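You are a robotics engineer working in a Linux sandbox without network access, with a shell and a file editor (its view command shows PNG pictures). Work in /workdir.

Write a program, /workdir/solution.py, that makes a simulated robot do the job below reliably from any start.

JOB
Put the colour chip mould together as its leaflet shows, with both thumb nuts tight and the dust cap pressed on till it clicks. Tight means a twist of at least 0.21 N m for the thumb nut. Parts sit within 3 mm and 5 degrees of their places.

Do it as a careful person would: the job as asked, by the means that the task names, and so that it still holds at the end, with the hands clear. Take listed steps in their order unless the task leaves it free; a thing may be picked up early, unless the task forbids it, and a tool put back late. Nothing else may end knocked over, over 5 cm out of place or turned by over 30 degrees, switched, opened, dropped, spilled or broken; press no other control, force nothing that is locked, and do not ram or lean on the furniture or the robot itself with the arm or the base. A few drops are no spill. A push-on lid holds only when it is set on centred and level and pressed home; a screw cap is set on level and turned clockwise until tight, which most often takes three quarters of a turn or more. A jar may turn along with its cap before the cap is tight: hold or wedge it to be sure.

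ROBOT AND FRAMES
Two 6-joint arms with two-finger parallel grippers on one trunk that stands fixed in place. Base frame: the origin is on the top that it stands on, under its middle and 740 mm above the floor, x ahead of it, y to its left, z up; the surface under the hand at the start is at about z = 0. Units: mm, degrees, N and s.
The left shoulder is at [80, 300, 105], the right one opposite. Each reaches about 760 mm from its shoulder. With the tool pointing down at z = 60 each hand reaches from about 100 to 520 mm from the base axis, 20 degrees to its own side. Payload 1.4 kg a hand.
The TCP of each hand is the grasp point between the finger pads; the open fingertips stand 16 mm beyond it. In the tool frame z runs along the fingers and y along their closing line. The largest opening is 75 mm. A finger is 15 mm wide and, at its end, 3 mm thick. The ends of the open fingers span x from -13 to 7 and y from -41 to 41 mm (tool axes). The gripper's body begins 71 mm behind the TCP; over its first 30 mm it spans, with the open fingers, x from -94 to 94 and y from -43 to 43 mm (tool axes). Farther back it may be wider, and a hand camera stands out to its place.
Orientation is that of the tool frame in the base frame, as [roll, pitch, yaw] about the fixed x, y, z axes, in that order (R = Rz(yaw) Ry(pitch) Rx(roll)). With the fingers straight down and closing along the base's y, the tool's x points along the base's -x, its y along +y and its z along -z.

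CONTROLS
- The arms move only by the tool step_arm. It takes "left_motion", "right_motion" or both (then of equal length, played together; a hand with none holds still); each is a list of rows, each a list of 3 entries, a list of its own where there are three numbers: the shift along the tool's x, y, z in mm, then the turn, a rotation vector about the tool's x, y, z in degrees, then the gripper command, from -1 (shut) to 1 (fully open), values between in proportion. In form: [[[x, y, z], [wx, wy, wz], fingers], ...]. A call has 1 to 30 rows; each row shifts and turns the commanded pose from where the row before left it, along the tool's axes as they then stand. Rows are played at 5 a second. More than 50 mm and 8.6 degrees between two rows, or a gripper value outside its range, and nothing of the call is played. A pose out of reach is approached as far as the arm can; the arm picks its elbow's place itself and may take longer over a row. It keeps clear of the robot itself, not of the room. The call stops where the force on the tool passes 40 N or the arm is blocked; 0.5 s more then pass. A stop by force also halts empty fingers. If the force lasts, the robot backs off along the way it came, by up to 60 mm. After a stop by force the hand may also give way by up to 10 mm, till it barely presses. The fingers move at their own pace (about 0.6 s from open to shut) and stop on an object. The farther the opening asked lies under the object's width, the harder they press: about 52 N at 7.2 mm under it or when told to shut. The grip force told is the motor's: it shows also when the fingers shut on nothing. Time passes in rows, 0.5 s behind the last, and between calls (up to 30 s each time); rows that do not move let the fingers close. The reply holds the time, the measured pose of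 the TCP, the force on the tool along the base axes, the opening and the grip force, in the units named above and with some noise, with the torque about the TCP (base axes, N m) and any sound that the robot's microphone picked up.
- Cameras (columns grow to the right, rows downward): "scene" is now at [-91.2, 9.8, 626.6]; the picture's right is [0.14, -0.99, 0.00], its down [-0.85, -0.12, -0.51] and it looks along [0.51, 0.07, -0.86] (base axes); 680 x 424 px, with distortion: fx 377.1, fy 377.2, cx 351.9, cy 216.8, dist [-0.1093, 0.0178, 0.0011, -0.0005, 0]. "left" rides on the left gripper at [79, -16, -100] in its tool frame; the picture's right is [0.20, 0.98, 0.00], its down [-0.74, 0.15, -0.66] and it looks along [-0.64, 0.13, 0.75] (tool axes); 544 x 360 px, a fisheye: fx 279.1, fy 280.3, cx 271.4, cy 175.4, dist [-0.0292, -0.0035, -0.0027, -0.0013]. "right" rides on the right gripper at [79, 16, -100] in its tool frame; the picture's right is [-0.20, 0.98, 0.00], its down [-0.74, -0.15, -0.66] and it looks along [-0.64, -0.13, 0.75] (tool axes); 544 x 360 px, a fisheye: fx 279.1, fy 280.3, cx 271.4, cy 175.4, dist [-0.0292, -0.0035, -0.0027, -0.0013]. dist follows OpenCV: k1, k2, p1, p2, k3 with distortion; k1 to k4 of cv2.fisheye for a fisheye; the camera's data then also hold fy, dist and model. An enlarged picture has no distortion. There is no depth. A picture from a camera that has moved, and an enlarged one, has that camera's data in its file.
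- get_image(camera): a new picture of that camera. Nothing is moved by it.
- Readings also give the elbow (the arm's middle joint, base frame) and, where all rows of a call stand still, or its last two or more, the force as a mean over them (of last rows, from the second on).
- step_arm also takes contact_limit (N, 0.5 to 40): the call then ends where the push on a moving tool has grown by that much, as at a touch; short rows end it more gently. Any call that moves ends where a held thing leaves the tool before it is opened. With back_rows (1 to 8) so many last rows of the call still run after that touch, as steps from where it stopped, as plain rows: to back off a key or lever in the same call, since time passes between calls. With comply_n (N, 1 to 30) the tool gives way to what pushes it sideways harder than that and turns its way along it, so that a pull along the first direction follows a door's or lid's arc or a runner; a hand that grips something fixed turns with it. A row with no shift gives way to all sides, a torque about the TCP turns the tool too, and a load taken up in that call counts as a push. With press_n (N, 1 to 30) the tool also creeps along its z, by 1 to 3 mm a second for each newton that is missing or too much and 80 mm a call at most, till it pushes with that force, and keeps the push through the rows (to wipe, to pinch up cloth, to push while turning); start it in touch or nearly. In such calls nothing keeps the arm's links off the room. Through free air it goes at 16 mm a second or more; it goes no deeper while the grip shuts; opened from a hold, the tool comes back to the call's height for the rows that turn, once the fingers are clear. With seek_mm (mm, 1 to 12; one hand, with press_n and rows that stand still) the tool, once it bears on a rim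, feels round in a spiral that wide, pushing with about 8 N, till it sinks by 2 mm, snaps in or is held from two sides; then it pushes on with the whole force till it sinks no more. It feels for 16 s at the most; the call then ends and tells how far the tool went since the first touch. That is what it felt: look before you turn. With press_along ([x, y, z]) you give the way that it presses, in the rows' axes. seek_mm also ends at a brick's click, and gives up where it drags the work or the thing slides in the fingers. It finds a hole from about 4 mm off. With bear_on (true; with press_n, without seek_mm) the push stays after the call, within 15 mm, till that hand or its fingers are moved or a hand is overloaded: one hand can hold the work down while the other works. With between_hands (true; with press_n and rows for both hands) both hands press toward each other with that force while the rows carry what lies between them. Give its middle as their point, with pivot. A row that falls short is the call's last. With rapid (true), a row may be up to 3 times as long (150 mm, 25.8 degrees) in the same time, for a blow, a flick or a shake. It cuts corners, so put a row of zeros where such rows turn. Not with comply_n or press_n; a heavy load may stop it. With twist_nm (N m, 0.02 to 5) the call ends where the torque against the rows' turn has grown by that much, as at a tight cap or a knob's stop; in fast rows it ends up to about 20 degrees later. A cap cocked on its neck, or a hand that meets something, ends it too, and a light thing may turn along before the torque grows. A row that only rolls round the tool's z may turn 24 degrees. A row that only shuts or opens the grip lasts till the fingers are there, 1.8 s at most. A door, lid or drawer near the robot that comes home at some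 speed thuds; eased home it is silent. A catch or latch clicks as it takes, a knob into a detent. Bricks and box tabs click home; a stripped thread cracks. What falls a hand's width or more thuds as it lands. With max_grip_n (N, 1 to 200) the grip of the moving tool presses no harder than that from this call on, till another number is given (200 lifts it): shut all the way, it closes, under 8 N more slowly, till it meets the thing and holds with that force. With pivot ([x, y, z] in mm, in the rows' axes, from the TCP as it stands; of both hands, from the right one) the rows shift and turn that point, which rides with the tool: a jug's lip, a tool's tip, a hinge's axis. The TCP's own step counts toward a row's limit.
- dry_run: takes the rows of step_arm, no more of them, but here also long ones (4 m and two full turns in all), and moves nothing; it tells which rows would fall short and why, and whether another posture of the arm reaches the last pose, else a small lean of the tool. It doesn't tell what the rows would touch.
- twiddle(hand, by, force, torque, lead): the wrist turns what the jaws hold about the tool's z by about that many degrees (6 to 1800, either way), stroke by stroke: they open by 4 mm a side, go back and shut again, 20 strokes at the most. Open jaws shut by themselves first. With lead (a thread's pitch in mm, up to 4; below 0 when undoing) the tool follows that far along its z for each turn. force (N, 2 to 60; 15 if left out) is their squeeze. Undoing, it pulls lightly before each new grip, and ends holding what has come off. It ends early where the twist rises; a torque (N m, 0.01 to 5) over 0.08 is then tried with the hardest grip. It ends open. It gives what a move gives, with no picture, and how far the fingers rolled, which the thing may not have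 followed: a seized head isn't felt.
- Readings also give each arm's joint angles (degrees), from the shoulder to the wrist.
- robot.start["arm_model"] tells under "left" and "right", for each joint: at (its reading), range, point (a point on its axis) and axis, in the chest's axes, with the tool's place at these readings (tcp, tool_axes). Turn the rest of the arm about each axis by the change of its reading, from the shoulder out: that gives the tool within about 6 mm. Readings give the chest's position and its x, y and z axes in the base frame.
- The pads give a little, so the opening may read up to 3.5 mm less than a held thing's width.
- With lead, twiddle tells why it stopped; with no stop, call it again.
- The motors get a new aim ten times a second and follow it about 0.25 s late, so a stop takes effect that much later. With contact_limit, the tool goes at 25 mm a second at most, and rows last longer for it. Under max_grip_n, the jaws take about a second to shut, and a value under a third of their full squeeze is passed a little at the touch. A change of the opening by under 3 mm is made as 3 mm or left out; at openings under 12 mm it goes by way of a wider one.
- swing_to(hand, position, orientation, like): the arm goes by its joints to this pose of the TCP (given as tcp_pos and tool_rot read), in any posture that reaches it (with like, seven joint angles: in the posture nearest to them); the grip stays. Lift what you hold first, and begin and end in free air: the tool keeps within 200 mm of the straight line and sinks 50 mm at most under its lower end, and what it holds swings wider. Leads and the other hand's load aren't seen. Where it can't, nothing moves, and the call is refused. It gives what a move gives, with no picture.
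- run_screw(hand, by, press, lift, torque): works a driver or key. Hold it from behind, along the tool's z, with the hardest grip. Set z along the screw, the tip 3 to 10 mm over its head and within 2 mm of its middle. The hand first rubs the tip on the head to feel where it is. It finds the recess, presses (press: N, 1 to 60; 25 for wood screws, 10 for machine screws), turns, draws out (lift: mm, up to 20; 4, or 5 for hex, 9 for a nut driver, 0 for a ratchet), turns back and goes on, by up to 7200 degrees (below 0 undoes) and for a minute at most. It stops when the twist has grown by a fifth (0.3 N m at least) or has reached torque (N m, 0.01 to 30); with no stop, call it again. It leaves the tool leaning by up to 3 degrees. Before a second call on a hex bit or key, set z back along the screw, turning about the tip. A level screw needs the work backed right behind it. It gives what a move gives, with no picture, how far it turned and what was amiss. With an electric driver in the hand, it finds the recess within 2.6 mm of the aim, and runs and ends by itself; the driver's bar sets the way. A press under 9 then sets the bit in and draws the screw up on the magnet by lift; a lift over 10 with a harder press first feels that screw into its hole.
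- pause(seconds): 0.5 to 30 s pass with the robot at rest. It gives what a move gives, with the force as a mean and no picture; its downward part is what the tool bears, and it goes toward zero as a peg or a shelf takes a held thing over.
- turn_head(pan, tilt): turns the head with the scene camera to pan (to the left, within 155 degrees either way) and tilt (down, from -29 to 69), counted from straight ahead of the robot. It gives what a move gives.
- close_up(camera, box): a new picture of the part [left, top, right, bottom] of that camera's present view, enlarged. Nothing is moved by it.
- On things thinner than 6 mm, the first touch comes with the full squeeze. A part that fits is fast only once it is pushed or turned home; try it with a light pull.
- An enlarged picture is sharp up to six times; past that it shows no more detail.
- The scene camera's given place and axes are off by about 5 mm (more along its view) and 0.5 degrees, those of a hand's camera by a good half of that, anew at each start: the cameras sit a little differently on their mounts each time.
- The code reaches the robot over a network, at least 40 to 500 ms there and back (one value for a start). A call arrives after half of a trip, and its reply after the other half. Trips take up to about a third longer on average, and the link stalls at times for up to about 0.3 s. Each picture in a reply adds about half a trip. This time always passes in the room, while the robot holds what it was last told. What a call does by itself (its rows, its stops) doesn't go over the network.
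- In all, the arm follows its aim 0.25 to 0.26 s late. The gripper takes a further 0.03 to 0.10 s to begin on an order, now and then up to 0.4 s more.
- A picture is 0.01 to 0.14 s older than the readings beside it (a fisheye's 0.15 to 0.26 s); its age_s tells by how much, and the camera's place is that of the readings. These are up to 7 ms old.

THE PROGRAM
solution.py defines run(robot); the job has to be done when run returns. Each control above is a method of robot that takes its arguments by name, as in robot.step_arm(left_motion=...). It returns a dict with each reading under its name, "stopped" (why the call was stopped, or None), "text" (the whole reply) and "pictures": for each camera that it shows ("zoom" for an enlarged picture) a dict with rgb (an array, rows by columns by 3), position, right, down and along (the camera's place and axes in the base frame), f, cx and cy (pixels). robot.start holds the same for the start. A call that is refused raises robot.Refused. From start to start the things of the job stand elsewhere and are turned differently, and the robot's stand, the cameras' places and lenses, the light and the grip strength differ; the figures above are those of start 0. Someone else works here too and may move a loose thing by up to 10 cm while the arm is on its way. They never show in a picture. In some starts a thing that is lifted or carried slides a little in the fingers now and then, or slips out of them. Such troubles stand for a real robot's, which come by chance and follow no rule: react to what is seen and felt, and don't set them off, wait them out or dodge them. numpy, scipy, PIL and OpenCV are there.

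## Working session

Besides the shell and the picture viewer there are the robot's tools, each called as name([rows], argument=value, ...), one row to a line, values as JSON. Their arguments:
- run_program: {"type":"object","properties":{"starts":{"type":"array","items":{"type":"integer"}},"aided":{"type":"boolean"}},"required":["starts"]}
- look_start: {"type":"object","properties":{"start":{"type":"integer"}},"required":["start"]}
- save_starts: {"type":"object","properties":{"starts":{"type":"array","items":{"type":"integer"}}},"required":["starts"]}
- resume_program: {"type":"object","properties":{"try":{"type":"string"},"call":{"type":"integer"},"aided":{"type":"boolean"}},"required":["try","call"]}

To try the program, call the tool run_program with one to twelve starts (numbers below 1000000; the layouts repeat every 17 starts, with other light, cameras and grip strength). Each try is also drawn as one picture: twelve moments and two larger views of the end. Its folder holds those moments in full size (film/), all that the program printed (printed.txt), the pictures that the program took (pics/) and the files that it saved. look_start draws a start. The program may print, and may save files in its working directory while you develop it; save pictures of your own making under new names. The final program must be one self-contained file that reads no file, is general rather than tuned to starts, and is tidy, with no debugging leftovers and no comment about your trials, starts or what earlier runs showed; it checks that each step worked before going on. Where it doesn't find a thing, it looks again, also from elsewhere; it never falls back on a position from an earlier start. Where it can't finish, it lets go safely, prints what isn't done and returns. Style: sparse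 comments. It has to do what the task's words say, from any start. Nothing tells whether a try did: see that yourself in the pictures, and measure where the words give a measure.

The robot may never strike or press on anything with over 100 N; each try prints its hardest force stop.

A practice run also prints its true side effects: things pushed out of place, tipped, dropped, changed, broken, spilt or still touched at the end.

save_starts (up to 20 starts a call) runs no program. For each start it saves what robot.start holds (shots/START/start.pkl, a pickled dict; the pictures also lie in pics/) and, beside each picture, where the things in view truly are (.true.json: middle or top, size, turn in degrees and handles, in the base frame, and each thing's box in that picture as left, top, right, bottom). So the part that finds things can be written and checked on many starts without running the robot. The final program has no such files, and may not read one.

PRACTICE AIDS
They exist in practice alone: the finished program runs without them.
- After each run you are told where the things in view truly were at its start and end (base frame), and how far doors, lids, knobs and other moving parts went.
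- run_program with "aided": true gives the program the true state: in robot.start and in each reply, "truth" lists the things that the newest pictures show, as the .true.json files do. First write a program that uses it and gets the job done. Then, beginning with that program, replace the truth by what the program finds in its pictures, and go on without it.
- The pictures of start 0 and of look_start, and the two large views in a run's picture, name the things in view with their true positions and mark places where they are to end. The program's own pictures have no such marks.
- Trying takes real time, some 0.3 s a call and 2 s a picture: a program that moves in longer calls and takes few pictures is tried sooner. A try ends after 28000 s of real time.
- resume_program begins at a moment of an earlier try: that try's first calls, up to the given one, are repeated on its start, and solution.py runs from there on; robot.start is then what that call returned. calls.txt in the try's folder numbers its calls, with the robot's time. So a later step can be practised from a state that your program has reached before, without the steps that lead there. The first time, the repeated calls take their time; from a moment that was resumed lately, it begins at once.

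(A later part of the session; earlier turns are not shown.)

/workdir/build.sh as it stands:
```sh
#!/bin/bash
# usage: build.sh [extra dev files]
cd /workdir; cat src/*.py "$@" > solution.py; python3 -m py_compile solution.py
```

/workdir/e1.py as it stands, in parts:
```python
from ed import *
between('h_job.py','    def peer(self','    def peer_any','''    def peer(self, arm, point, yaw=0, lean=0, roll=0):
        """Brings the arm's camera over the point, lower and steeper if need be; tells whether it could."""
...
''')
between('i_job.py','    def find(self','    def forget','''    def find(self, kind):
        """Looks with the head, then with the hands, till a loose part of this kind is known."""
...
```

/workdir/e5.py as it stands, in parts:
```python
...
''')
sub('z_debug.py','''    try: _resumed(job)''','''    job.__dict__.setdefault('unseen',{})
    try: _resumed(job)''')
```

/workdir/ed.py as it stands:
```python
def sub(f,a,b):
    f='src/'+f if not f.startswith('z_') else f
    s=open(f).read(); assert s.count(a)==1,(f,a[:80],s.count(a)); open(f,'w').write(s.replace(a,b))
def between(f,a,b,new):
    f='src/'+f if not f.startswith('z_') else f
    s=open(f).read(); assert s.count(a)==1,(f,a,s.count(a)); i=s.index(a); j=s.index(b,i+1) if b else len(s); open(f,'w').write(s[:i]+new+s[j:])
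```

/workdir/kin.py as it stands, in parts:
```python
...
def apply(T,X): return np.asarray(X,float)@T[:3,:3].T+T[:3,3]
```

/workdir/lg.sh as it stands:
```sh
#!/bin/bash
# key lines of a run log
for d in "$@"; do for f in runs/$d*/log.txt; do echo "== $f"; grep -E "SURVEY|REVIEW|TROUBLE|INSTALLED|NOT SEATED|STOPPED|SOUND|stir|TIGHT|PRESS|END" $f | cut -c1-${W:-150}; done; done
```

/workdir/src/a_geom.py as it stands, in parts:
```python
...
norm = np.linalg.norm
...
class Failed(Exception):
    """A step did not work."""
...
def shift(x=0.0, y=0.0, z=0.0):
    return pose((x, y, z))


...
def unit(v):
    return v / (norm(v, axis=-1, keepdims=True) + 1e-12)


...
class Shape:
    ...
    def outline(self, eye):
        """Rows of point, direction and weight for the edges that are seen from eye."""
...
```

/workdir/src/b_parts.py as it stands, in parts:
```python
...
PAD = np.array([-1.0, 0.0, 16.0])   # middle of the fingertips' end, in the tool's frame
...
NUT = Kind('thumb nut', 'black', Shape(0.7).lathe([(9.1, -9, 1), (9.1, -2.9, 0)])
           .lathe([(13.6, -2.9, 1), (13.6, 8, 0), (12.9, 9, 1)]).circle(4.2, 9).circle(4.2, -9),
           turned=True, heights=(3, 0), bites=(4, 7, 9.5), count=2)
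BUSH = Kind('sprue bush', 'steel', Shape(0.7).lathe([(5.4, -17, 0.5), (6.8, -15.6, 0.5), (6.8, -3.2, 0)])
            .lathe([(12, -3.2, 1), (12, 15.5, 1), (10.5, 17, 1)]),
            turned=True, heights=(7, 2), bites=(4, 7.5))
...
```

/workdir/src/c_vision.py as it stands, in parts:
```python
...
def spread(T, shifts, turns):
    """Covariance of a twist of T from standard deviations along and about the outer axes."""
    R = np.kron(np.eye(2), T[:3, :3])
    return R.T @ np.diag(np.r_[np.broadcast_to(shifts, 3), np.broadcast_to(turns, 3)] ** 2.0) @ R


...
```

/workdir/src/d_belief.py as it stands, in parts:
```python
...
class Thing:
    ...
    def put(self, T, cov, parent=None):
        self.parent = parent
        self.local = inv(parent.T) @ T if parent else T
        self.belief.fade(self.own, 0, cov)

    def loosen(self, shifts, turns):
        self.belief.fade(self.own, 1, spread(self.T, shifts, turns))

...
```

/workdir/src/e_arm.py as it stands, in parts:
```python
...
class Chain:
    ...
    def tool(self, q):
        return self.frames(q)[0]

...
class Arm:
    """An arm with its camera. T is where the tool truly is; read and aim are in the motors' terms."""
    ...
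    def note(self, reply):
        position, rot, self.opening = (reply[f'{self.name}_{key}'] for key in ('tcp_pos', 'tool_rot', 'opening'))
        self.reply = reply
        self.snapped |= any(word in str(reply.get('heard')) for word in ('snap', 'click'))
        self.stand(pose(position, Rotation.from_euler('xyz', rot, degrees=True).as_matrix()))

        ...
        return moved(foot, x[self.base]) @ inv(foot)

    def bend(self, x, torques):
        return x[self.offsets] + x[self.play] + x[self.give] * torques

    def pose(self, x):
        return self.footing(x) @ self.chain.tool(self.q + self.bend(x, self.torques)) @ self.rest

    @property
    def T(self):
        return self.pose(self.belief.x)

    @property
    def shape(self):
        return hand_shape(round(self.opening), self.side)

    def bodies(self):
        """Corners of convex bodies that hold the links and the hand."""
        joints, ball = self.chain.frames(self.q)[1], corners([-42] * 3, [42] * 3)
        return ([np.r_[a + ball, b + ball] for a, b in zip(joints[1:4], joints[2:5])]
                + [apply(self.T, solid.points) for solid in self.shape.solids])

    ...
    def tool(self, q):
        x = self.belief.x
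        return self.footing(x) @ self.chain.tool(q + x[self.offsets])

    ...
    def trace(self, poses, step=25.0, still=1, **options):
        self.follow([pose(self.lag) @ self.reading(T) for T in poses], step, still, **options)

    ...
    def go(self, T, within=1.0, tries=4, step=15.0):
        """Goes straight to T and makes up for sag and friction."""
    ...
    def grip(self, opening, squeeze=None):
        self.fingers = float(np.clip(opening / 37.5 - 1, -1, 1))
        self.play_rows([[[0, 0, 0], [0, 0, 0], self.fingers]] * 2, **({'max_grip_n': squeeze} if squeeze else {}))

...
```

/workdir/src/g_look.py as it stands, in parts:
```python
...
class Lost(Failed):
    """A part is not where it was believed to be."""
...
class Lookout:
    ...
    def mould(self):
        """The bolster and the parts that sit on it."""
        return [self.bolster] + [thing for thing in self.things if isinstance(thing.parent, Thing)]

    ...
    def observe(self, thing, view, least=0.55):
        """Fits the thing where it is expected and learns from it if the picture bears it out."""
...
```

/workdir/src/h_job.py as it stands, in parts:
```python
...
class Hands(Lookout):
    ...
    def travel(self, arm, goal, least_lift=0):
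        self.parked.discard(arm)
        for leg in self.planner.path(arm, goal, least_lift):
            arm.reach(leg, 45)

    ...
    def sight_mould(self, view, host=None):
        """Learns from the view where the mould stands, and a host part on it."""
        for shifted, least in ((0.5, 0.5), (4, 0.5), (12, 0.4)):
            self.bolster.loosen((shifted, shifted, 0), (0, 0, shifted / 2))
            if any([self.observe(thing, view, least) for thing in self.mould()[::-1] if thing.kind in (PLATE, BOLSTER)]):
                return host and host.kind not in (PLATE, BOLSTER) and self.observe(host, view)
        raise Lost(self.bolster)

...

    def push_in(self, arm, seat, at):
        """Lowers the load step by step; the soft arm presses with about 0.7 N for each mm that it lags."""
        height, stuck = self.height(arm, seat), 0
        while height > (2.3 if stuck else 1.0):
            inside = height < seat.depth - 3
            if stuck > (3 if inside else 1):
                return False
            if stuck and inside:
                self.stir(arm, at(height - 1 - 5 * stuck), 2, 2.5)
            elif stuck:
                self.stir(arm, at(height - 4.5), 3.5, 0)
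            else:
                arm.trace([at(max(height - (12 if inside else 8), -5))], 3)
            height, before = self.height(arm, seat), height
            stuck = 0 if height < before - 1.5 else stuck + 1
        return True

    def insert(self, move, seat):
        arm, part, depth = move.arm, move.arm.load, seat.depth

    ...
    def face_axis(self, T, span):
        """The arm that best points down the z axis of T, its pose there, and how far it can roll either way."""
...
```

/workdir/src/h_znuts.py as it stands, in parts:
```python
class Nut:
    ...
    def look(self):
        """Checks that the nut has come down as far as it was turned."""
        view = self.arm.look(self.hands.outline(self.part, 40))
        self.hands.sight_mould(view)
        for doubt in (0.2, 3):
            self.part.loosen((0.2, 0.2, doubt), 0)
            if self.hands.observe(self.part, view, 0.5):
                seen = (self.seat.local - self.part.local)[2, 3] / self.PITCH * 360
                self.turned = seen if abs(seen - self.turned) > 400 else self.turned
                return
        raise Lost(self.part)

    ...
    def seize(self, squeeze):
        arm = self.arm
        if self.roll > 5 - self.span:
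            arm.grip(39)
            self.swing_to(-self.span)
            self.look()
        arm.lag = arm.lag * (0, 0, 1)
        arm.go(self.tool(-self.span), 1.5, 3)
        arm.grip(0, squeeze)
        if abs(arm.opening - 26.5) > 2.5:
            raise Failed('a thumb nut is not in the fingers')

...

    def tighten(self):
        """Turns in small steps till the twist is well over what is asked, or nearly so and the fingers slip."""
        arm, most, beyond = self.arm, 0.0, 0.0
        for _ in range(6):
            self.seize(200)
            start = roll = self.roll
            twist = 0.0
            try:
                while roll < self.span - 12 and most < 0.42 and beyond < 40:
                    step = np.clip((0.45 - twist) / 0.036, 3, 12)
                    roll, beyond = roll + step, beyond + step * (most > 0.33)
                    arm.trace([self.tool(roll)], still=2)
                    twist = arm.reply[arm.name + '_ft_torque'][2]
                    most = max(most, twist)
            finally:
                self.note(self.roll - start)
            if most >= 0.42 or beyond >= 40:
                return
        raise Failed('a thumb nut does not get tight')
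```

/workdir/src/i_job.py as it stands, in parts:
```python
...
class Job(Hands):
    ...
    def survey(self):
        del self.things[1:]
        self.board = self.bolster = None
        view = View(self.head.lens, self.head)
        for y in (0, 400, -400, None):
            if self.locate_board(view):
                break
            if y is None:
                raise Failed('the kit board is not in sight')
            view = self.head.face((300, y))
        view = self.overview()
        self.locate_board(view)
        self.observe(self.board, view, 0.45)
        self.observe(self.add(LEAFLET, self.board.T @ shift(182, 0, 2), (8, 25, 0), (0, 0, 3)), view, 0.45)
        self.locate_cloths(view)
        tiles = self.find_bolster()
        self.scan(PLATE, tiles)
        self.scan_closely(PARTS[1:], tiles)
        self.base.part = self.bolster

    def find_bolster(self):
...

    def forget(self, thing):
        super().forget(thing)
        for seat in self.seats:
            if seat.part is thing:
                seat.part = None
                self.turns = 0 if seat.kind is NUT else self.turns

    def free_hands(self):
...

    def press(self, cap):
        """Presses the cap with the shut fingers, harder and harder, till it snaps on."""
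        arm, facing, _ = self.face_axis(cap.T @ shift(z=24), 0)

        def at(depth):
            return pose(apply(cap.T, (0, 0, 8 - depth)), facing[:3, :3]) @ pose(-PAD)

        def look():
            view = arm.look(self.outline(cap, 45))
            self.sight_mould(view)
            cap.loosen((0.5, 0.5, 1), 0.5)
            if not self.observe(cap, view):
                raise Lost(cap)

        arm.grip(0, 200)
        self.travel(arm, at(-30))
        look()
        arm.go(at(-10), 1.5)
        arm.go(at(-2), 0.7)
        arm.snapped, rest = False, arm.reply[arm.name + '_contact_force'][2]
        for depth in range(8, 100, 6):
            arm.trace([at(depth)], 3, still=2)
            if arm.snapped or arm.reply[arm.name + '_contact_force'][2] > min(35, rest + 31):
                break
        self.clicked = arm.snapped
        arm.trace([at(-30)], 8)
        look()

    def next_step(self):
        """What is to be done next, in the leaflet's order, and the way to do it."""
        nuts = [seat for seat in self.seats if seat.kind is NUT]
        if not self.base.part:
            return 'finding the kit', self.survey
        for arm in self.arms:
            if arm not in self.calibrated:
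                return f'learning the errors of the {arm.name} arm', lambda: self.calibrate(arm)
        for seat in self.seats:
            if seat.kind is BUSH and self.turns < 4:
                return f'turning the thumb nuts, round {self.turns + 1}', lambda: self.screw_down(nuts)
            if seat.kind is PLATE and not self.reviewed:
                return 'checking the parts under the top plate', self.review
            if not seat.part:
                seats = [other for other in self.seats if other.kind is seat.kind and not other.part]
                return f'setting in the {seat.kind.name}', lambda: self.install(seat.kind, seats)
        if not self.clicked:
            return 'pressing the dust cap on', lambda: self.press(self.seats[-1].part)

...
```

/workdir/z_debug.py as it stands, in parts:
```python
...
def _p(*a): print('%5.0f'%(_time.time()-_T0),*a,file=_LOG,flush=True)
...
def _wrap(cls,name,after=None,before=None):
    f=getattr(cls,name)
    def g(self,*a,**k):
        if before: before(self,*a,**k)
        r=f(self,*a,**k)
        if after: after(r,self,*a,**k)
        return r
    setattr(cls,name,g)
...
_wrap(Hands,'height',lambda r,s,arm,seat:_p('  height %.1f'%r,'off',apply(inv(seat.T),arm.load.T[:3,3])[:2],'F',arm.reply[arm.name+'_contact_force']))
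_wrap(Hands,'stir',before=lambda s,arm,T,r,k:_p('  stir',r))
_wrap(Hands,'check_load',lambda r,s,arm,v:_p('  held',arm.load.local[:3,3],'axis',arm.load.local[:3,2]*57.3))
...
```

View /workdir/v/a.png

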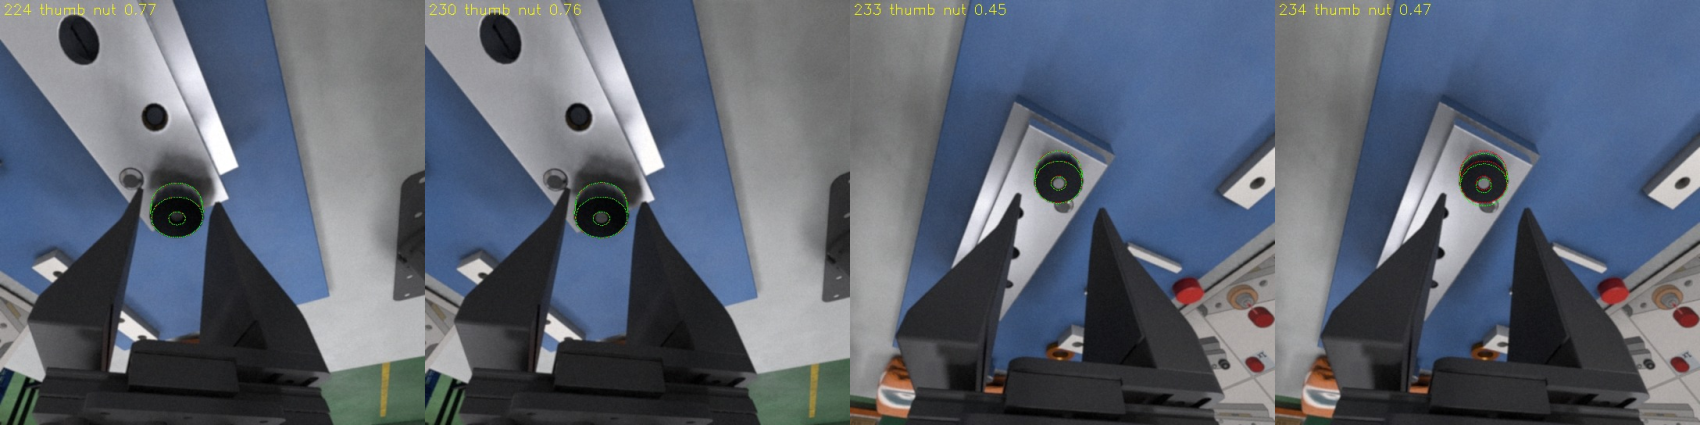

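```bash
cd /workdir && cat ed.py && cp -r src src_036 && python3 - <<'EOF'
from ed import *
sub('e_arm.py','''    @property
    def shape(self):''','''    @property
    def force(self):
        return np.array(self.reply[self.name + '_contact_force'])

    @property
    def shape(self):''')
sub('h_job.py','''    def push_in(self, arm, seat, at):
        """Lowers the load step by step; the soft arm presses with about 0.7 N for each mm that it lags."""
        height, stuck = self.height(arm, seat), 0
        while height > (2.3 if stuck else 1.0):
            inside = height < seat.depth - 3
            if stuck > (3 if inside else 1):
                return False
''','''    def bear_down(self, arm, at, limit, rest):
        """Presses ever harder, till the force has grown by the limit or a click comes, and gives way sideways."""
        up, aside, arm.snapped = (at(1) - at(0))[:3, 3], np.zeros(3), False
        for depth in range(6, 100, 6):
            arm.trace([pose(aside) @ at(-depth)], 3, still=2)
            push = arm.force - rest
            if arm.snapped or push @ up > limit or arm.force @ up > 34:
                break
            aside += 0.8 * (push - (push @ up) * up)
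        arm.trace([at(-3)], 8)

    def push_in(self, arm, seat, at):
        """Lowers the load step by step; the soft arm presses with about 0.7 N for each mm that it lags."""
        height, stuck, rest = self.height(arm, seat), 0, arm.force
        while height > (2.3 if stuck else 1.0):
            inside = height < seat.depth - 3
            if stuck > (3 if inside else 1):
                return False
            if seat.kind is BUSH and height < seat.depth - 5:
                break
''')
sub('h_job.py','''            stuck = 0 if height < before - 1.5 else stuck + 1
        return True
''','''            stuck = 0 if height < before - 1.5 else stuck + 1
        if seat.kind is BUSH:   # it may be a tight fit
            self.bear_down(arm, at, 24, rest)
        return self.height(arm, seat) < 2.5
''')
between('i_job.py','    def press(self, cap):','    def next_step(self):','''    def press(self, cap):
        """Presses the cap with the shut fingers till it snaps on, and then on its high side if it leans."""
        arm, facing, _ = self.face_axis(cap.T @ shift(z=24), 0)

        def at(height):
            return pose(apply(cap.T, (0, 0, 8 + height)) - 6 * lean, facing[:3, :3]) @ pose(-PAD)

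        def look():
            view = arm.look(self.outline(cap, 45))
            self.sight_mould(view)
            cap.loosen((0.7, 0.7, 1), 1)
            if not self.observe(cap, view):
                raise Lost(cap)

        lean = np.zeros(3)
        arm.grip(0, 200)
        self.travel(arm, at(30))
        look()
        for _ in range(3):
            arm.go(at(10), 1.5)
            arm.go(at(2), 0.7)
            self.bear_down(arm, at, 20 if self.clicked else 31, arm.force)
            self.clicked |= arm.snapped
            arm.trace([at(30)], 8)
            look()
            off = cap.parent.T[:3, :3] @ (cap.local[:3, 3] * (1, 1, 0))
            if not self.clicked or norm(off) < 2:
                return
            lean = unit(off)

''')
sub('i_job.py','''    def forget(self, thing):
        super().forget(thing)
        for seat in self.seats:
            if seat.part is thing:
                seat.part = None
                self.turns = 0 if seat.kind is NUT else self.turns
''','''    def unseat(self, part):
        """Takes a part to be loose again, wherever it now seems to be."""
        part.put(part.T, spread(part.T, 3, 5))
        for seat in self.seats:
            if seat.part is part:
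                seat.part = None
                self.turns = 0 if seat.kind is NUT else self.turns

    def forget(self, thing):
        super().forget(thing)
        self.unseat(thing)
''')
sub('i_job.py','''            self.find_bolster()
        elif isinstance(trouble, Lost) and trouble.part in self.things:
''','''            self.find_bolster()
        elif isinstance(trouble, Lost) and trouble.part in self.mould():
            self.unseat(trouble.part)
        elif isinstance(trouble, Lost) and trouble.part in self.things:
''')
sub('h_znuts.py','''        for doubt in (0.2, 3):
            self.part.loosen((0.2, 0.2, doubt), 0)
            if self.hands.observe(self.part, view, 0.5):''','''        for doubt, least in ((0.2, 0.55), (3, 0.38)):
            self.part.loosen((0.2, 0.2, doubt), 0)
            if self.hands.observe(self.part, view, least):''')
sub('h_znuts.py','''        if self.roll > 5 - self.span:
''','''        if arm.opening < 35:
''')
between('h_znuts.py','    def tighten(self):',"        raise Failed('a thumb nut does not get tight')",'''    def tighten(self):
        """Turns in small steps till the twist is well over what is asked, or nearly so and the fingers slip."""
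        arm, most, beyond, stride = self.arm, 0.0, 0.0, 12
        for _ in range(8):
            self.seize(200)
            start = roll = self.roll
            twist = 0.0
            try:
                while roll < self.span - 12 and most < 0.42 and beyond < 40:
                    step = np.clip((0.45 - twist) / 0.036, 3, stride)
                    roll, beyond = roll + step, beyond + step * (most > 0.33)
                    arm.trace([self.tool(roll)], still=2)
                    twist = arm.reply[arm.name + '_ft_torque'][2]
                    most = max(most, twist)
            except Failed:   # the fingers have jumped over the knurl
                beyond, stride = beyond + 20 * (most > 0.3), 4
            self.note(self.roll - start)
            if most >= 0.42 or beyond >= 40:
                return
''')
EOF
sed -n '/def tighten/,$p' src/h_znuts.py; ls runs/036_start141 | grep state | tr '\n' ' '; grep STATE runs/036_start141/log.txt | tail -6;  grep STATE runs/036_start140/log.txt | tail -6; cat z_exp.py mkstate.py
```

```text
def sub(f,a,b):
    f='src/'+f if not f.startswith('z_') else f
    s=open(f).read(); assert s.count(a)==1,(f,a[:80],s.count(a)); open(f,'w').write(s.replace(a,b))
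def between(f,a,b,new):
    f='src/'+f if not f.startswith('z_') else f
    s=open(f).read(); assert s.count(a)==1,(f,a,s.count(a)); i=s.index(a); j=s.index(b,i+1) if b else len(s); open(f,'w').write(s[:i]+new+s[j:])
    def tighten(self):
        """Turns in small steps till the twist is well over what is asked, or nearly so and the fingers slip."""
        arm, most, beyond, stride = self.arm, 0.0, 0.0, 12
        for _ in range(8):
            self.seize(200)
            start = roll = self.roll
            twist = 0.0
            try:
                while roll < self.span - 12 and most < 0.42 and beyond < 40:
                    step = np.clip((0.45 - twist) / 0.036, 3, stride)
                    roll, beyond = roll + step, beyond + step * (most > 0.33)
                    arm.trace([self.tool(roll)], still=2)
                    twist = arm.reply[arm.name + '_ft_torque'][2]
                    most = max(most, twist)
            except Failed:   # the fingers have jumped over the knurl
                beyond, stride = beyond + 20 * (most > 0.3), 4
            self.note(self.roll - start)
            if most >= 0.42 or beyond >= 40:
                return
        raise Failed('a thumb nut does not get tight')
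state_118.pkl state_162.pkl state_229.pkl state_262.pkl state_306.pkl state_338.pkl state_369.pkl state_372.pkl state_406.pkl state_442.pkl state_46.pkl state_487.pkl state_568.pkl state_63.pkl state_668.pkl state_696.pkl state_714.pkl state_755.pkl state_789.pkl state_821.pkl state_846.pkl state_85.pkl  1767 STATE turning the thumb nuts, round 4 696
 1797 STATE setting in the sprue bush 714
 1893 STATE setting in the locating ring 755
 1951 STATE setting in the dust cap 789
 1998 STATE pressing the dust cap on 821
 2050 STATE None 846
 1338 STATE turning the thumb nuts, round 1 645
 1638 STATE setting in the thumb nut 726
 2590 STATE turning the thumb nuts, round 1 1267
 2623 STATE turning the thumb nuts, round 2 1282
 3000 STATE turning the thumb nuts, round 3 1401
 3043 STATE turning the thumb nuts, round 4 1421
def _resumed(job):
    n=sum(bool(s.part) for s in job.seats);f=Job.next_step
    Job.next_step=lambda j:None if sum(bool(s.part) for s in job.seats)>=n+_MORE else f(j)
    job.build();job.withdraw()
_MORE=1
import sys,glob,zlib,base64
f=glob.glob('runs/%s*/state_%s.pkl'%(sys.argv[1],sys.argv[2]))[-1]
open('z_state.py','w').write('\n_STATE=%r\n'%base64.b64encode(zlib.compress(open(f,'rb').read(),9)));print(f)
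```

```bash
cd /workdir && python3 - <<'EOF'
from ed import *
sub('h_znuts.py','((0.2, 0.55), (3, 0.38))','((0.2, 0.42), (3, 0.5))')
sub('z_debug.py',"_wrap(Hands,'stir',","""_trace=Arm.trace
def trace(s,poses,step=25.0,still=1,**o):
    _trace(s,poses,step,still,**o)
    if step==3 and still==2: _p('  bear',s.T[:3,3],'aim',poses[-1][:3,3],'F',s.force)
Arm.trace=trace
_wrap(Hands,'stir',""")
EOF
python3 mkstate.py 036_start141 714 && ./build.sh z_debug.py z_state.py
```

```text
runs/036_start141/state_714.pkl
```

resume_program(try="036_start141", call=714, aided=true)

```text
start 141: the program ran to its end; ended at 1389 s after 150 calls; force stops 0; side effects: none; picture: runs/037_start141/film.png
truly, at the start (base frame, mm): mould bolster middle [245.0, 15.0, 42.0], turned -90.0 degrees; cavity insert middle [325.0, 260.0, 21.0], turned 32.0 degrees; guide pin middle [438.0, 51.0, 29.0], turned -82.0 degrees; core pin middle [457.0, 313.0, 23.0], turned 85.0 degrees; cavity insert middle [331.0, 187.0, 21.0], turned -41.0 degrees; guide pin middle [450.0, 135.0, 29.0], turned -58.0 degrees; core pin middle [471.0, 221.0, 15.0], turned 32.0 degrees; runner block middle [89.0, 58.0, 13.0], turned -96.0 degrees; top plate middle [390.0, -5.0, 23.0], turned -90.0 degrees; sprue bush middle [299.0, -175.0, 25.0], turned -95.0 degrees; locating ring middle [394.0, -260.0, 14.0], turned -96.0 degrees; dust cap middle [311.0, -269.0, 16.0], turned -100.0 degrees; thumb nut middle [156.0, -70.0, 10.0], turned -94.0 degrees; thumb nut middle [213.0, -179.0, 17.0], turned -178.0 degrees; orange t-shirt middle [353.0, 464.0, 32.0], its own corners (two of the hem, then the upper outer ends) [[393.0, 417.0, 2.0], [353.0, 481.0, 1.0], [372.0, 575.0, 7.0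], [422.0, 495.0, 13.0]], the middle of its top edge [374.0, 584.0, 4.0], 19% lying open; folded orange t-shirt middle [281.0, -428.0, 31.0], turned -89.0 degrees
truly, at the end (base frame, mm): mould bolster middle [245.0, 16.0, 42.0], turned -90.0 degrees; cavity insert middle [245.0, -13.0, 31.0], turned -90.0 degrees; guide pin middle [229.0, -43.0, 39.0], turned -106.0 degrees; core pin middle [235.0, 53.0, 42.0], turned 71.0 degrees; cavity insert middle [245.0, 44.0, 31.0], turned 90.0 degrees; guide pin middle [262.0, 73.0, 39.0], turned -120.0 degrees; core pin middle [255.0, -22.0, 42.0], turned -37.0 degrees; top plate middle [245.0, 15.0, 51.0], turned -91.0 degrees; locating ring middle [245.0, 15.0, 63.0], turned -45.0 degrees; dust cap middle [245.0, 15.0, 79.0], turned -46.0 degrees; thumb nut middle [245.0, 96.0, 67.0], turned -164.0 degrees; thumb nut middle [244.0, -64.0, 67.0], turned -164.0 degrees; orange t-shirt middle [353.0, 464.0, 32.0], its own corners (two of the hem, then the upper outer ends) [[393.0, 417.0, 2.0], [353.0, 481.0, 1.0], [372.0, 575.0, 7.0], [422.0, 495.0, 13.0]], the middle of its top edge [374.0, 584.0, 4.0], 19% lying open; folded orange t-shirt middle [281.0, -428.0, 31.0], turned -89.0 degrees; folded orange t-shirt middle [279.0, -436.0, 10.0], turned -91.0 degrees; air compressor power switch middle [615.0, 666.0, 43.0], turned to -0.0 degrees (shut 0.0, open 50.0)
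truly, parts that move: air compressor power switch turns from 0 (shut) to 50 (open) degrees: -0 at the start, -0 to -0 on the way, -0 at the end
```

```bash
cd /workdir && grep -E "height|bear|stir|INSTALLED|NOT SEATED|SOUND|PRESS|TROUBLE|sprue bush score|dust cap score" runs/037_start141/log.txt | cut -c1-160 | tail -60
```

```text
 1498   o1 sprue bush score 0.86 seen 201 sur 0 d [-0.5  0.8 -0.7] [0.7 0.5 0. ] at [ 305.4 -171.    24.3] TRUE [ 299 -175   25] t0 y-95.0
 1498   o3 sprue bush score 0.85 seen 202 sur 1 d [ 0.1  0.4 -0.7] [0.5 0.1 0. ] at [ 305.4 -171.    24.3] TRUE [ 299 -175   25] t0 y-95.0
 1503   o4 sprue bush score 0.89 seen 200 sur 0 d [ 0.4  0.2 -0.6] [ 0. -0. -0.] at [ 305.7 -171.4   24.3] TRUE [ 299 -175   25] t0 y-95.0
 1512   o5 sprue bush score 0.87 seen 135 sur 2 d [ 0.9  1.7 -0.4] [0. 0. 0.] at [ 306.1 -171.3   69.1] TRUE [ 300 -175   69] t1 y-94.0
 1521   o6 sprue bush score 0.84 seen 136 sur 2 d [ 0.7  0.7 -1.2] [ 0.  0. -0.] at [249.1  17.  101.1] TRUE [243  13 102] t1 y-108.0
 1526   o9 sprue bush score 0.85 seen 135 sur 0 d [ 0.2  0.3 -0.2] [-0.1  0.1  0. ] at [249.7  17.1  82.6] TRUE [243  14  83] t1 y-108.0
 1532   height 16.3 off [-0.   0.2] F [0.6, -0.4, 0.5]
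 1534   height 9.9 off [ 0.4 -0.9] F [1.3, 3.3, 2.4]
 1538   height 6.9 off [1.2 0.6] F [0.0, -0.8, 6.1]
 1541   bear [248.2  14.9  82.7] aim [248.3  14.1  70. ] F [0.3 0.6 7.2]
 1546   bear [248.4  15.1  81.1] aim [248.   15.   64.1] F [0.5 0.6 9.3]
 1550   bear [248.1  15.4  79.9] aim [247.9  15.8  58.1] F [ 0.6 -0.2 12.1]
 1553   bear [247.6  15.9  77.2] aim [247.8  16.   52.1] F [-0.1 -0.7 14.8]
 1557   bear [247.7  15.6  76.8] aim [247.2  15.9  46.1] F [ 0.1 -1.  17.4]
 1561   bear [247.5  15.5  74.9] aim [246.7  15.5  40.1] F [-0.6 -2.2 17.7]
 1565   bear [247.5  15.4  74.6] aim [245.6  14.1  34.1] F [-0.8 -0.5 19.4]
 1570   bear [247.1  15.7  74.2] aim [244.4  14.1  28.1] F [-1.  -2.2 23.5]
 1576   bear [247.   15.6  73.9] aim [243.   12.8  22.1] F [-2.2 -2.5 26.4]
 1584   height 0.2 off [ 1.9 -1.8] F [-2.0, 0.2, 2.0]
 1594   o14 sprue bush score 0.82 seen 156 sur 2 d [ 0.9  1.4 -0.9] [-0.7  0.4  0. ] at [251.5  19.2  60. ] TRUE [245  15  62] t2 y-108.0
 1594 INSTALLED sprue bush [   0.4   -0.2    0.     0.     0.  -180. ] clock 1238.7 call 760
 1635   o23 sprue bush score 0.83 seen 67 sur 7 d [ 1.4  1.9 -2. ] [-0.2 -0.1 -0. ] at [252.8  19.8  59. ] TRUE [245  15  62] t2 y-108.0
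 1643   o27 sprue bush score 0.00 seen 0 sur 0 d [ 0.6  0.7 -1.3] [0. 0. 0.] at [252.   19.2  59.7] TRUE [245  15  62] t2 y-108.0
 1649   height 22.7 off [-0.4  0.4] F [0.9, 0.6, 0.1]
 1651   height 14.5 off [-0.7  0.6] F [0.1, 0.3, 0.3]
 1656   height 3.9 off [-0.4  0.5] F [-0.9, 1.4, 0.2]
 1660   height 0.1 off [-0.5  0.6] F [-0.9, 1.0, 2.4]
 1660   height 0.1 off [-0.5  0.6] F [-0.9, 1.0, 2.4]
 1672   o30 sprue bush score 0.77 seen 145 sur 4 d [ 0.3  0.4 -0.5] [-0.  0. -0.] at [251.1  19.3  60.5] TRUE [245  15  62] t1 y-108.0
 1672 INSTALLED locating ring [   0.3   -0.1    0.     0.     0.  -105. ] clock 1290.3 call 798
 1678   o32 dust cap score 0.80 seen 184 sur 0 d [-0.6 -0.4 -0.5] [-0.4 -0.5 -0. ] at [ 318.2 -266.2   15.5] TRUE [ 311 -269   16] t0 y-100.0
 1678   o34 dust cap score 0.80 seen 184 sur 1 d [ 0.2 -0.  -0.3] [-0.4 -0.4  0. ] at [ 318.1 -266.2   15.7] TRUE [ 311 -269   16] t0 y-100.0
 1683   o35 dust cap score 0.89 seen 179 sur 0 d [ 0.2  0.3 -0.3] [ 0.   0.1 -0. ] at [ 318.  -265.7   15.6] TRUE [ 311 -269   16] t0 y-100.0
 1694   o36 dust cap score 0.87 seen 161 sur 1 d [ 0.6 -0.2 -0.1] [0.  0.1 0. ] at [ 316.9 -267.4   55.5] TRUE [ 310 -270   56] t0 y-100.0
 1702   o37 dust cap score 0.87 seen 162 sur 1 d [ 0.5  0.5 -0.8] [-0.1  0.1  0. ] at [249.7  16.2 108.7] TRUE [244  13 109] t0 y-46.0
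 1702   o40 sprue bush score 0.86 seen 85 sur 1 d [ 0.3  0.3 -0.6] [-0.1  0.  -0. ] at [251.3  19.2  60.6] TRUE [245  15  62] t1 y-108.0
 1708   o41 dust cap score 0.84 seen 160 sur 0 d [-0.1 -0.1  0.2] [-0.1  0.   0. ] at [249.9  17.7  92.6] TRUE [244  14  93] t0 y-46.0
 1709   o44 sprue bush score 0.98 seen 10 sur 1 d [ 0.5  0.4 -0.7] [-0.  0. -0.] at [251.7  19.3  60.5] TRUE [245  15  62] t1 y-108.0
 1714   height 9.5 off [-0.3 -0. ] F [-0.3, -0.9, -0.1]
 1716   height 4.1 off [-0.5 -0.1] F [-0.6, 0.1, 1.4]
 1719   height 0.2 off [-0.9  0.4] F [0.6, 0.1, 3.3]
 1719   height 0.2 off [-0.9  0.4] F [0.6, 0.1, 3.3]
 1727   o47 sprue bush score 0.00 seen 0 sur 0 d [ 0.3  0.4 -0.9] [0. 0. 0.] at [251.6  19.2  60.3] TRUE [245  15  62] t1 y-108.0
 1727   o48 dust cap score 0.79 seen 229 sur 1 d [ 0.   0.4 -0.6] [-1.   0.3  0. ] at [251.4  19.2  79.4] TRUE [245  16  80] t1 y-46.0
 1727 INSTALLED dust cap [ -0.1  -0.1  -0.2  -0.    0.  -75. ] clock 1331.8 call 831
 1745   o51 dust cap score 0.83 seen 230 sur 1 d [ 0.   0.2 -0.3] [-0.9 -0.2  0. ] at [251.3  19.1  79.5] TRUE [245  16  80] t1 y-46.0
 1756   bear [250.3  17.7 104.4] aim [250.4  18.4  97.8] F [ 1.9 -0.2  8.1]
 1760   bear [250.5  16.8 103.9] aim [252.2  17.9  91.8] F [ 0.9 -0.2 10. ]
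 1764   bear [250.3  16.6 103.5] aim [253.2  17.3  85.8] F [ 0.2  2.  13.7]
 1768   bear [250.5  17.1 103. ] aim [253.7  18.4  79.8] F [ 0.5  1.8 13.9]
 1772   bear [250.7  16.7 102.2] aim [254.3  19.3  73.8] F [ 0.   1.9 16.8]
 1777   SOUND heard: snap [0.2, 3.0, 21.3]
 1777   bear [250.4  17.4 101.3] aim [254.6  20.3  67.8] F [ 0.2  3.  21.3]
 1785   o54 dust cap score 0.83 seen 213 sur 6 d [-0.2 -1.  -1.5] [ 1.2 -0.8  0. ] at [251.2  18.   78.4] TRUE [245  15  79] t1 y-46.0
 1785 PRESS True [ 0.9 -0.4 17.5]
```

```bash
cd /workdir && python3 - <<'EOF'
from ed import *
sub('h_job.py','self.bear_down(arm, at, 24, rest)','self.bear_down(arm, at, 27, rest)')
EOF
python3 mkstate.py 036_start140 1421 && ./build.sh z_debug.py z_state.py
```

```text
runs/036_start140/state_1421.pkl
```

resume_program(try="036_start140", call=1421, aided=true)

```text
start 140: the program ran to its end; ended at 2687 s after 194 calls; force stops 0; side effects: none; picture: runs/038_start140/film.png
truly, at the start (base frame, mm): mould bolster middle [245.0, 15.0, 42.0], turned -90.0 degrees; cavity insert middle [265.0, 240.0, 21.0], turned 43.0 degrees; guide pin middle [446.0, 298.0, 29.0], turned -15.0 degrees; core pin middle [452.0, 54.0, 23.0], turned -49.0 degrees; cavity insert middle [168.0, 241.0, 21.0], turned -110.0 degrees; guide pin middle [444.0, 177.0, 29.0], turned 179.0 degrees; core pin middle [473.0, 306.0, 15.0], turned 165.0 degrees; runner block middle [167.0, 116.0, 21.0], turned 76.0 degrees; top plate middle [390.0, -5.0, 23.0], turned -90.0 degrees; sprue bush middle [311.0, -270.0, 25.0], turned 28.0 degrees; locating ring middle [398.0, -187.0, 14.0], turned -170.0 degrees; dust cap middle [458.0, 12.0, 16.0], turned 130.0 degrees; thumb nut middle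 [149.0, -42.0, 12.0], turned 124.0 degrees; thumb nut middle [169.0, -166.0, 17.0], turned -84.0 degrees; orange t-shirt middle [353.0, 464.0, 32.0], its own corners (two of the hem, then the upper outer ends) [[393.0, 417.0, 2.0], [353.0, 481.0, 1.0], [372.0, 575.0, 7.0], [422.0, 495.0, 13.0]], the middle of its top edge [374.0, 584.0, 4.0], 19% lying open; folded orange t-shirt middle [281.0, -428.0, 31.0], turned -89.0 degrees
truly, at the end (base frame, mm): mould bolster middle [244.0, 15.0, 42.0], turned -91.0 degrees; cavity insert middle [244.0, -12.0, 31.0], turned -91.0 degrees; guide pin middle [228.0, -42.0, 39.0], turned -81.0 degrees; core pin middle [255.0, -21.0, 43.0], turned -60.0 degrees; cavity insert middle [244.0, 44.0, 31.0], turned 89.0 degrees; guide pin middle [261.0, 74.0, 39.0], turned 101.0 degrees; core pin middle [233.0, 53.0, 42.0], turned 135.0 degrees; top plate middle [244.0, 16.0, 51.0], turned -91.0 degrees; locating ring middle [244.0, 16.0, 64.0], turned 177.0 degrees; dust cap middle [244.0, 16.0, 79.0], turned 97.0 degrees; thumb nut middle [244.0, -65.0, 68.0], turned 81.0 degrees; thumb nut middle [245.0, 95.0, 67.0], turned 163.0 degrees; orange t-shirt middle [353.0, 464.0, 32.0], its own corners (two of the hem, then the upper outer ends) [[393.0, 417.0, 2.0], [353.0, 481.0, 1.0], [372.0, 575.0, 7.0], [422.0, 495.0, 13.0]], the middle of its top edge [374.0, 584.0, 4.0], 19% lying open; folded orange t-shirt middle [281.0, -428.0, 31.0], turned -89.0 degrees; folded orange t-shirt middle [279.0, -436.0, 10.0], turned -91.0 degrees; air compressor power switch middle [615.0, 666.0, 43.0], turned to -0.0 degrees (shut 0.0, open 50.0)
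truly, parts that move: air compressor power switch turns from 0 (shut) to 50 (open) degrees: -0 at the start, -0 to -0 on the way, -0 at the end
```

```bash
cd /workdir && W=200 ./lg.sh 038_start140; grep -E "bear|height" runs/038_start140/log.txt | cut -c1-120 | head -24; grep -B1 -E "INSTALLED|PRESS" runs/038_start140/log.txt | grep TRUE | cut -c1-170
```

```text
== runs/038_start140/log.txt
 2345   STOPPED stopped in row 4 (right hand): the torque grew by the amount asked; the commanded pose is now the measured one
 2401   STOPPED stopped in row 3 (right hand): the held thing left the tool; the commanded pose is now the measured one
 2401 TIGHT right 100 turned 2082 [0.01, -0.01, 0.03, -0.03, 0.29, 0.36, 0.34, 0.36, 0.38, 0.31, 0.29, 0.11, 0.27, -0.02]
 2459   stir 3.5
 2489   stir 3.5
 2501   stir 2
 2580 INSTALLED sprue bush [  0.5   0.2  -0.   -0.    0.  165. ] clock 2532.2 call 1513
 2655 INSTALLED locating ring [ 0.2 -0.1 -0.  -0.   0.  30. ] clock 2584.7 call 1551
 2724 INSTALLED dust cap [-0. -0. -0. -0.  0. 75.] clock 2645.9 call 1591
 2756   SOUND heard: snap [-0.9, 1.8, 15.3]
 2762 PRESS True [ 1.3  0.5 17.4]
 2762 END None cpu 18 clock 2672.1 calls 1608
 2452   height 15.6 off [-0.5 -0.2] F [0.1, 0.4, -0.5]
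 2455   height 11.7 off [0.1 1. ] F [1.4, 0.4, 1.7]
 2459   height 11.5 off [0.  0.9] F [0.2, 0.0, 3.7]
 2470   height 11.5 off [-0.2  0.9] F [0.9, -0.9, -0.6]
 2483   height 16.6 off [-1.6  0.6] F [-0.2, 0.9, -0.8]
 2486   height 12.0 off [-1.   0.3] F [0.2, 1.2, 3.1]
 2489   height 10.9 off [-1.2  0.3] F [0.4, 1.0, 3.0]
 2501   height 10.7 off [-0.8  0.9] F [-0.4, -0.1, 3.2]
 2513   height 7.9 off [-1.1  0.3] F [-1.6, -0.7, 3.7]
 2517   bear [247.6  10.9  83.5] aim [247.   10.3  69.6] F [0.1 1.3 8.1]
 2522   bear [247.   10.9  82.1] aim [247.1  10.6  63.6] F [-0.4  0.5  9.8]
 2526   bear [246.7  10.9  81.8] aim [246.9  10.3  57.6] F [-0.4  0.3 11.7]
 2531   bear [246.3  11.2  81.4] aim [246.6   9.7  51.6] F [ 0.1 -0.3 14.4]
 2536   bear [246.7  10.7  79.7] aim [246.7   8.7  45.6] F [-1.5 -1.6 16. ]
 2541   bear [246.6  10.1  78.3] aim [245.6   6.7  39.6] F [-1.2 -0.1 17.9]
 2546   bear [247.1   9.8  74.3] aim [244.7   5.8  33.6] F [-2.1 -1.6 19.1]
 2551   bear [247.1   9.6  74. ] aim [243.    3.7  27.6] F [-0.9 -1.  22.7]
 2557   bear [246.6   9.3  73. ] aim [242.3   2.2  21.7] F [ 0.7 -1.  26.1]
 2562   bear [246.1   7.9  70.9] aim [242.8   0.6  15.7] F [-2.2 -1.9 27.2]
 2569   height 0.4 off [-0.4 -0.7] F [0.3, 0.5, 1.1]
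 2636   height 22.3 off [ 0.5 -0.1] F [0.3, 1.0, -0.3]
 2638   height 14.1 off [ 0.6 -0.4] F [1.7, 2.0, -0.3]
 2643   height 4.3 off [1.  0.4] F [0.4, 0.5, 0.3]
 2647   height -0.1 off [0.9 0.3] F [0.3, 0.6, 2.2]
 2580   o26 sprue bush score 0.85 seen 155 sur 4 d [ 0.5  1.8 -1.3] [-1.8 -0.5  0. ] at [250.7  15.4  60. ] TRUE [244  17  62] t2 y79.0
 2655   o43 locating ring score 0.79 seen 312 sur 1 d [-0.2 -0.4 -0.9] [ 0.3 -0.1 -0. ] at [249.8  15.1  62.8] TRUE [243  17  64] t0 y176.0
 2724   o60 dust cap score 0.79 seen 228 sur 2 d [ 0.3 -0.3  0.3] [-1. -1.  0.] at [249.8  15.1  80.2] TRUE [243  18  80] t2 y97.0
 2762   o66 dust cap score 0.75 seen 227 sur 9 d [ 0.4 -1.6 -1.9] [ 1.4 -0.4  0. ] at [250.4  14.2  78.3] TRUE [244  16  79] t0 y97.0
```

```bash
cd /workdir && rm -rf src_037 && cp -r src src_037 && ./build.sh z_debug.py && df -h /workdir | tail -1
```

```text
/dev/vda        252G  5.1G   77G   7% /
```

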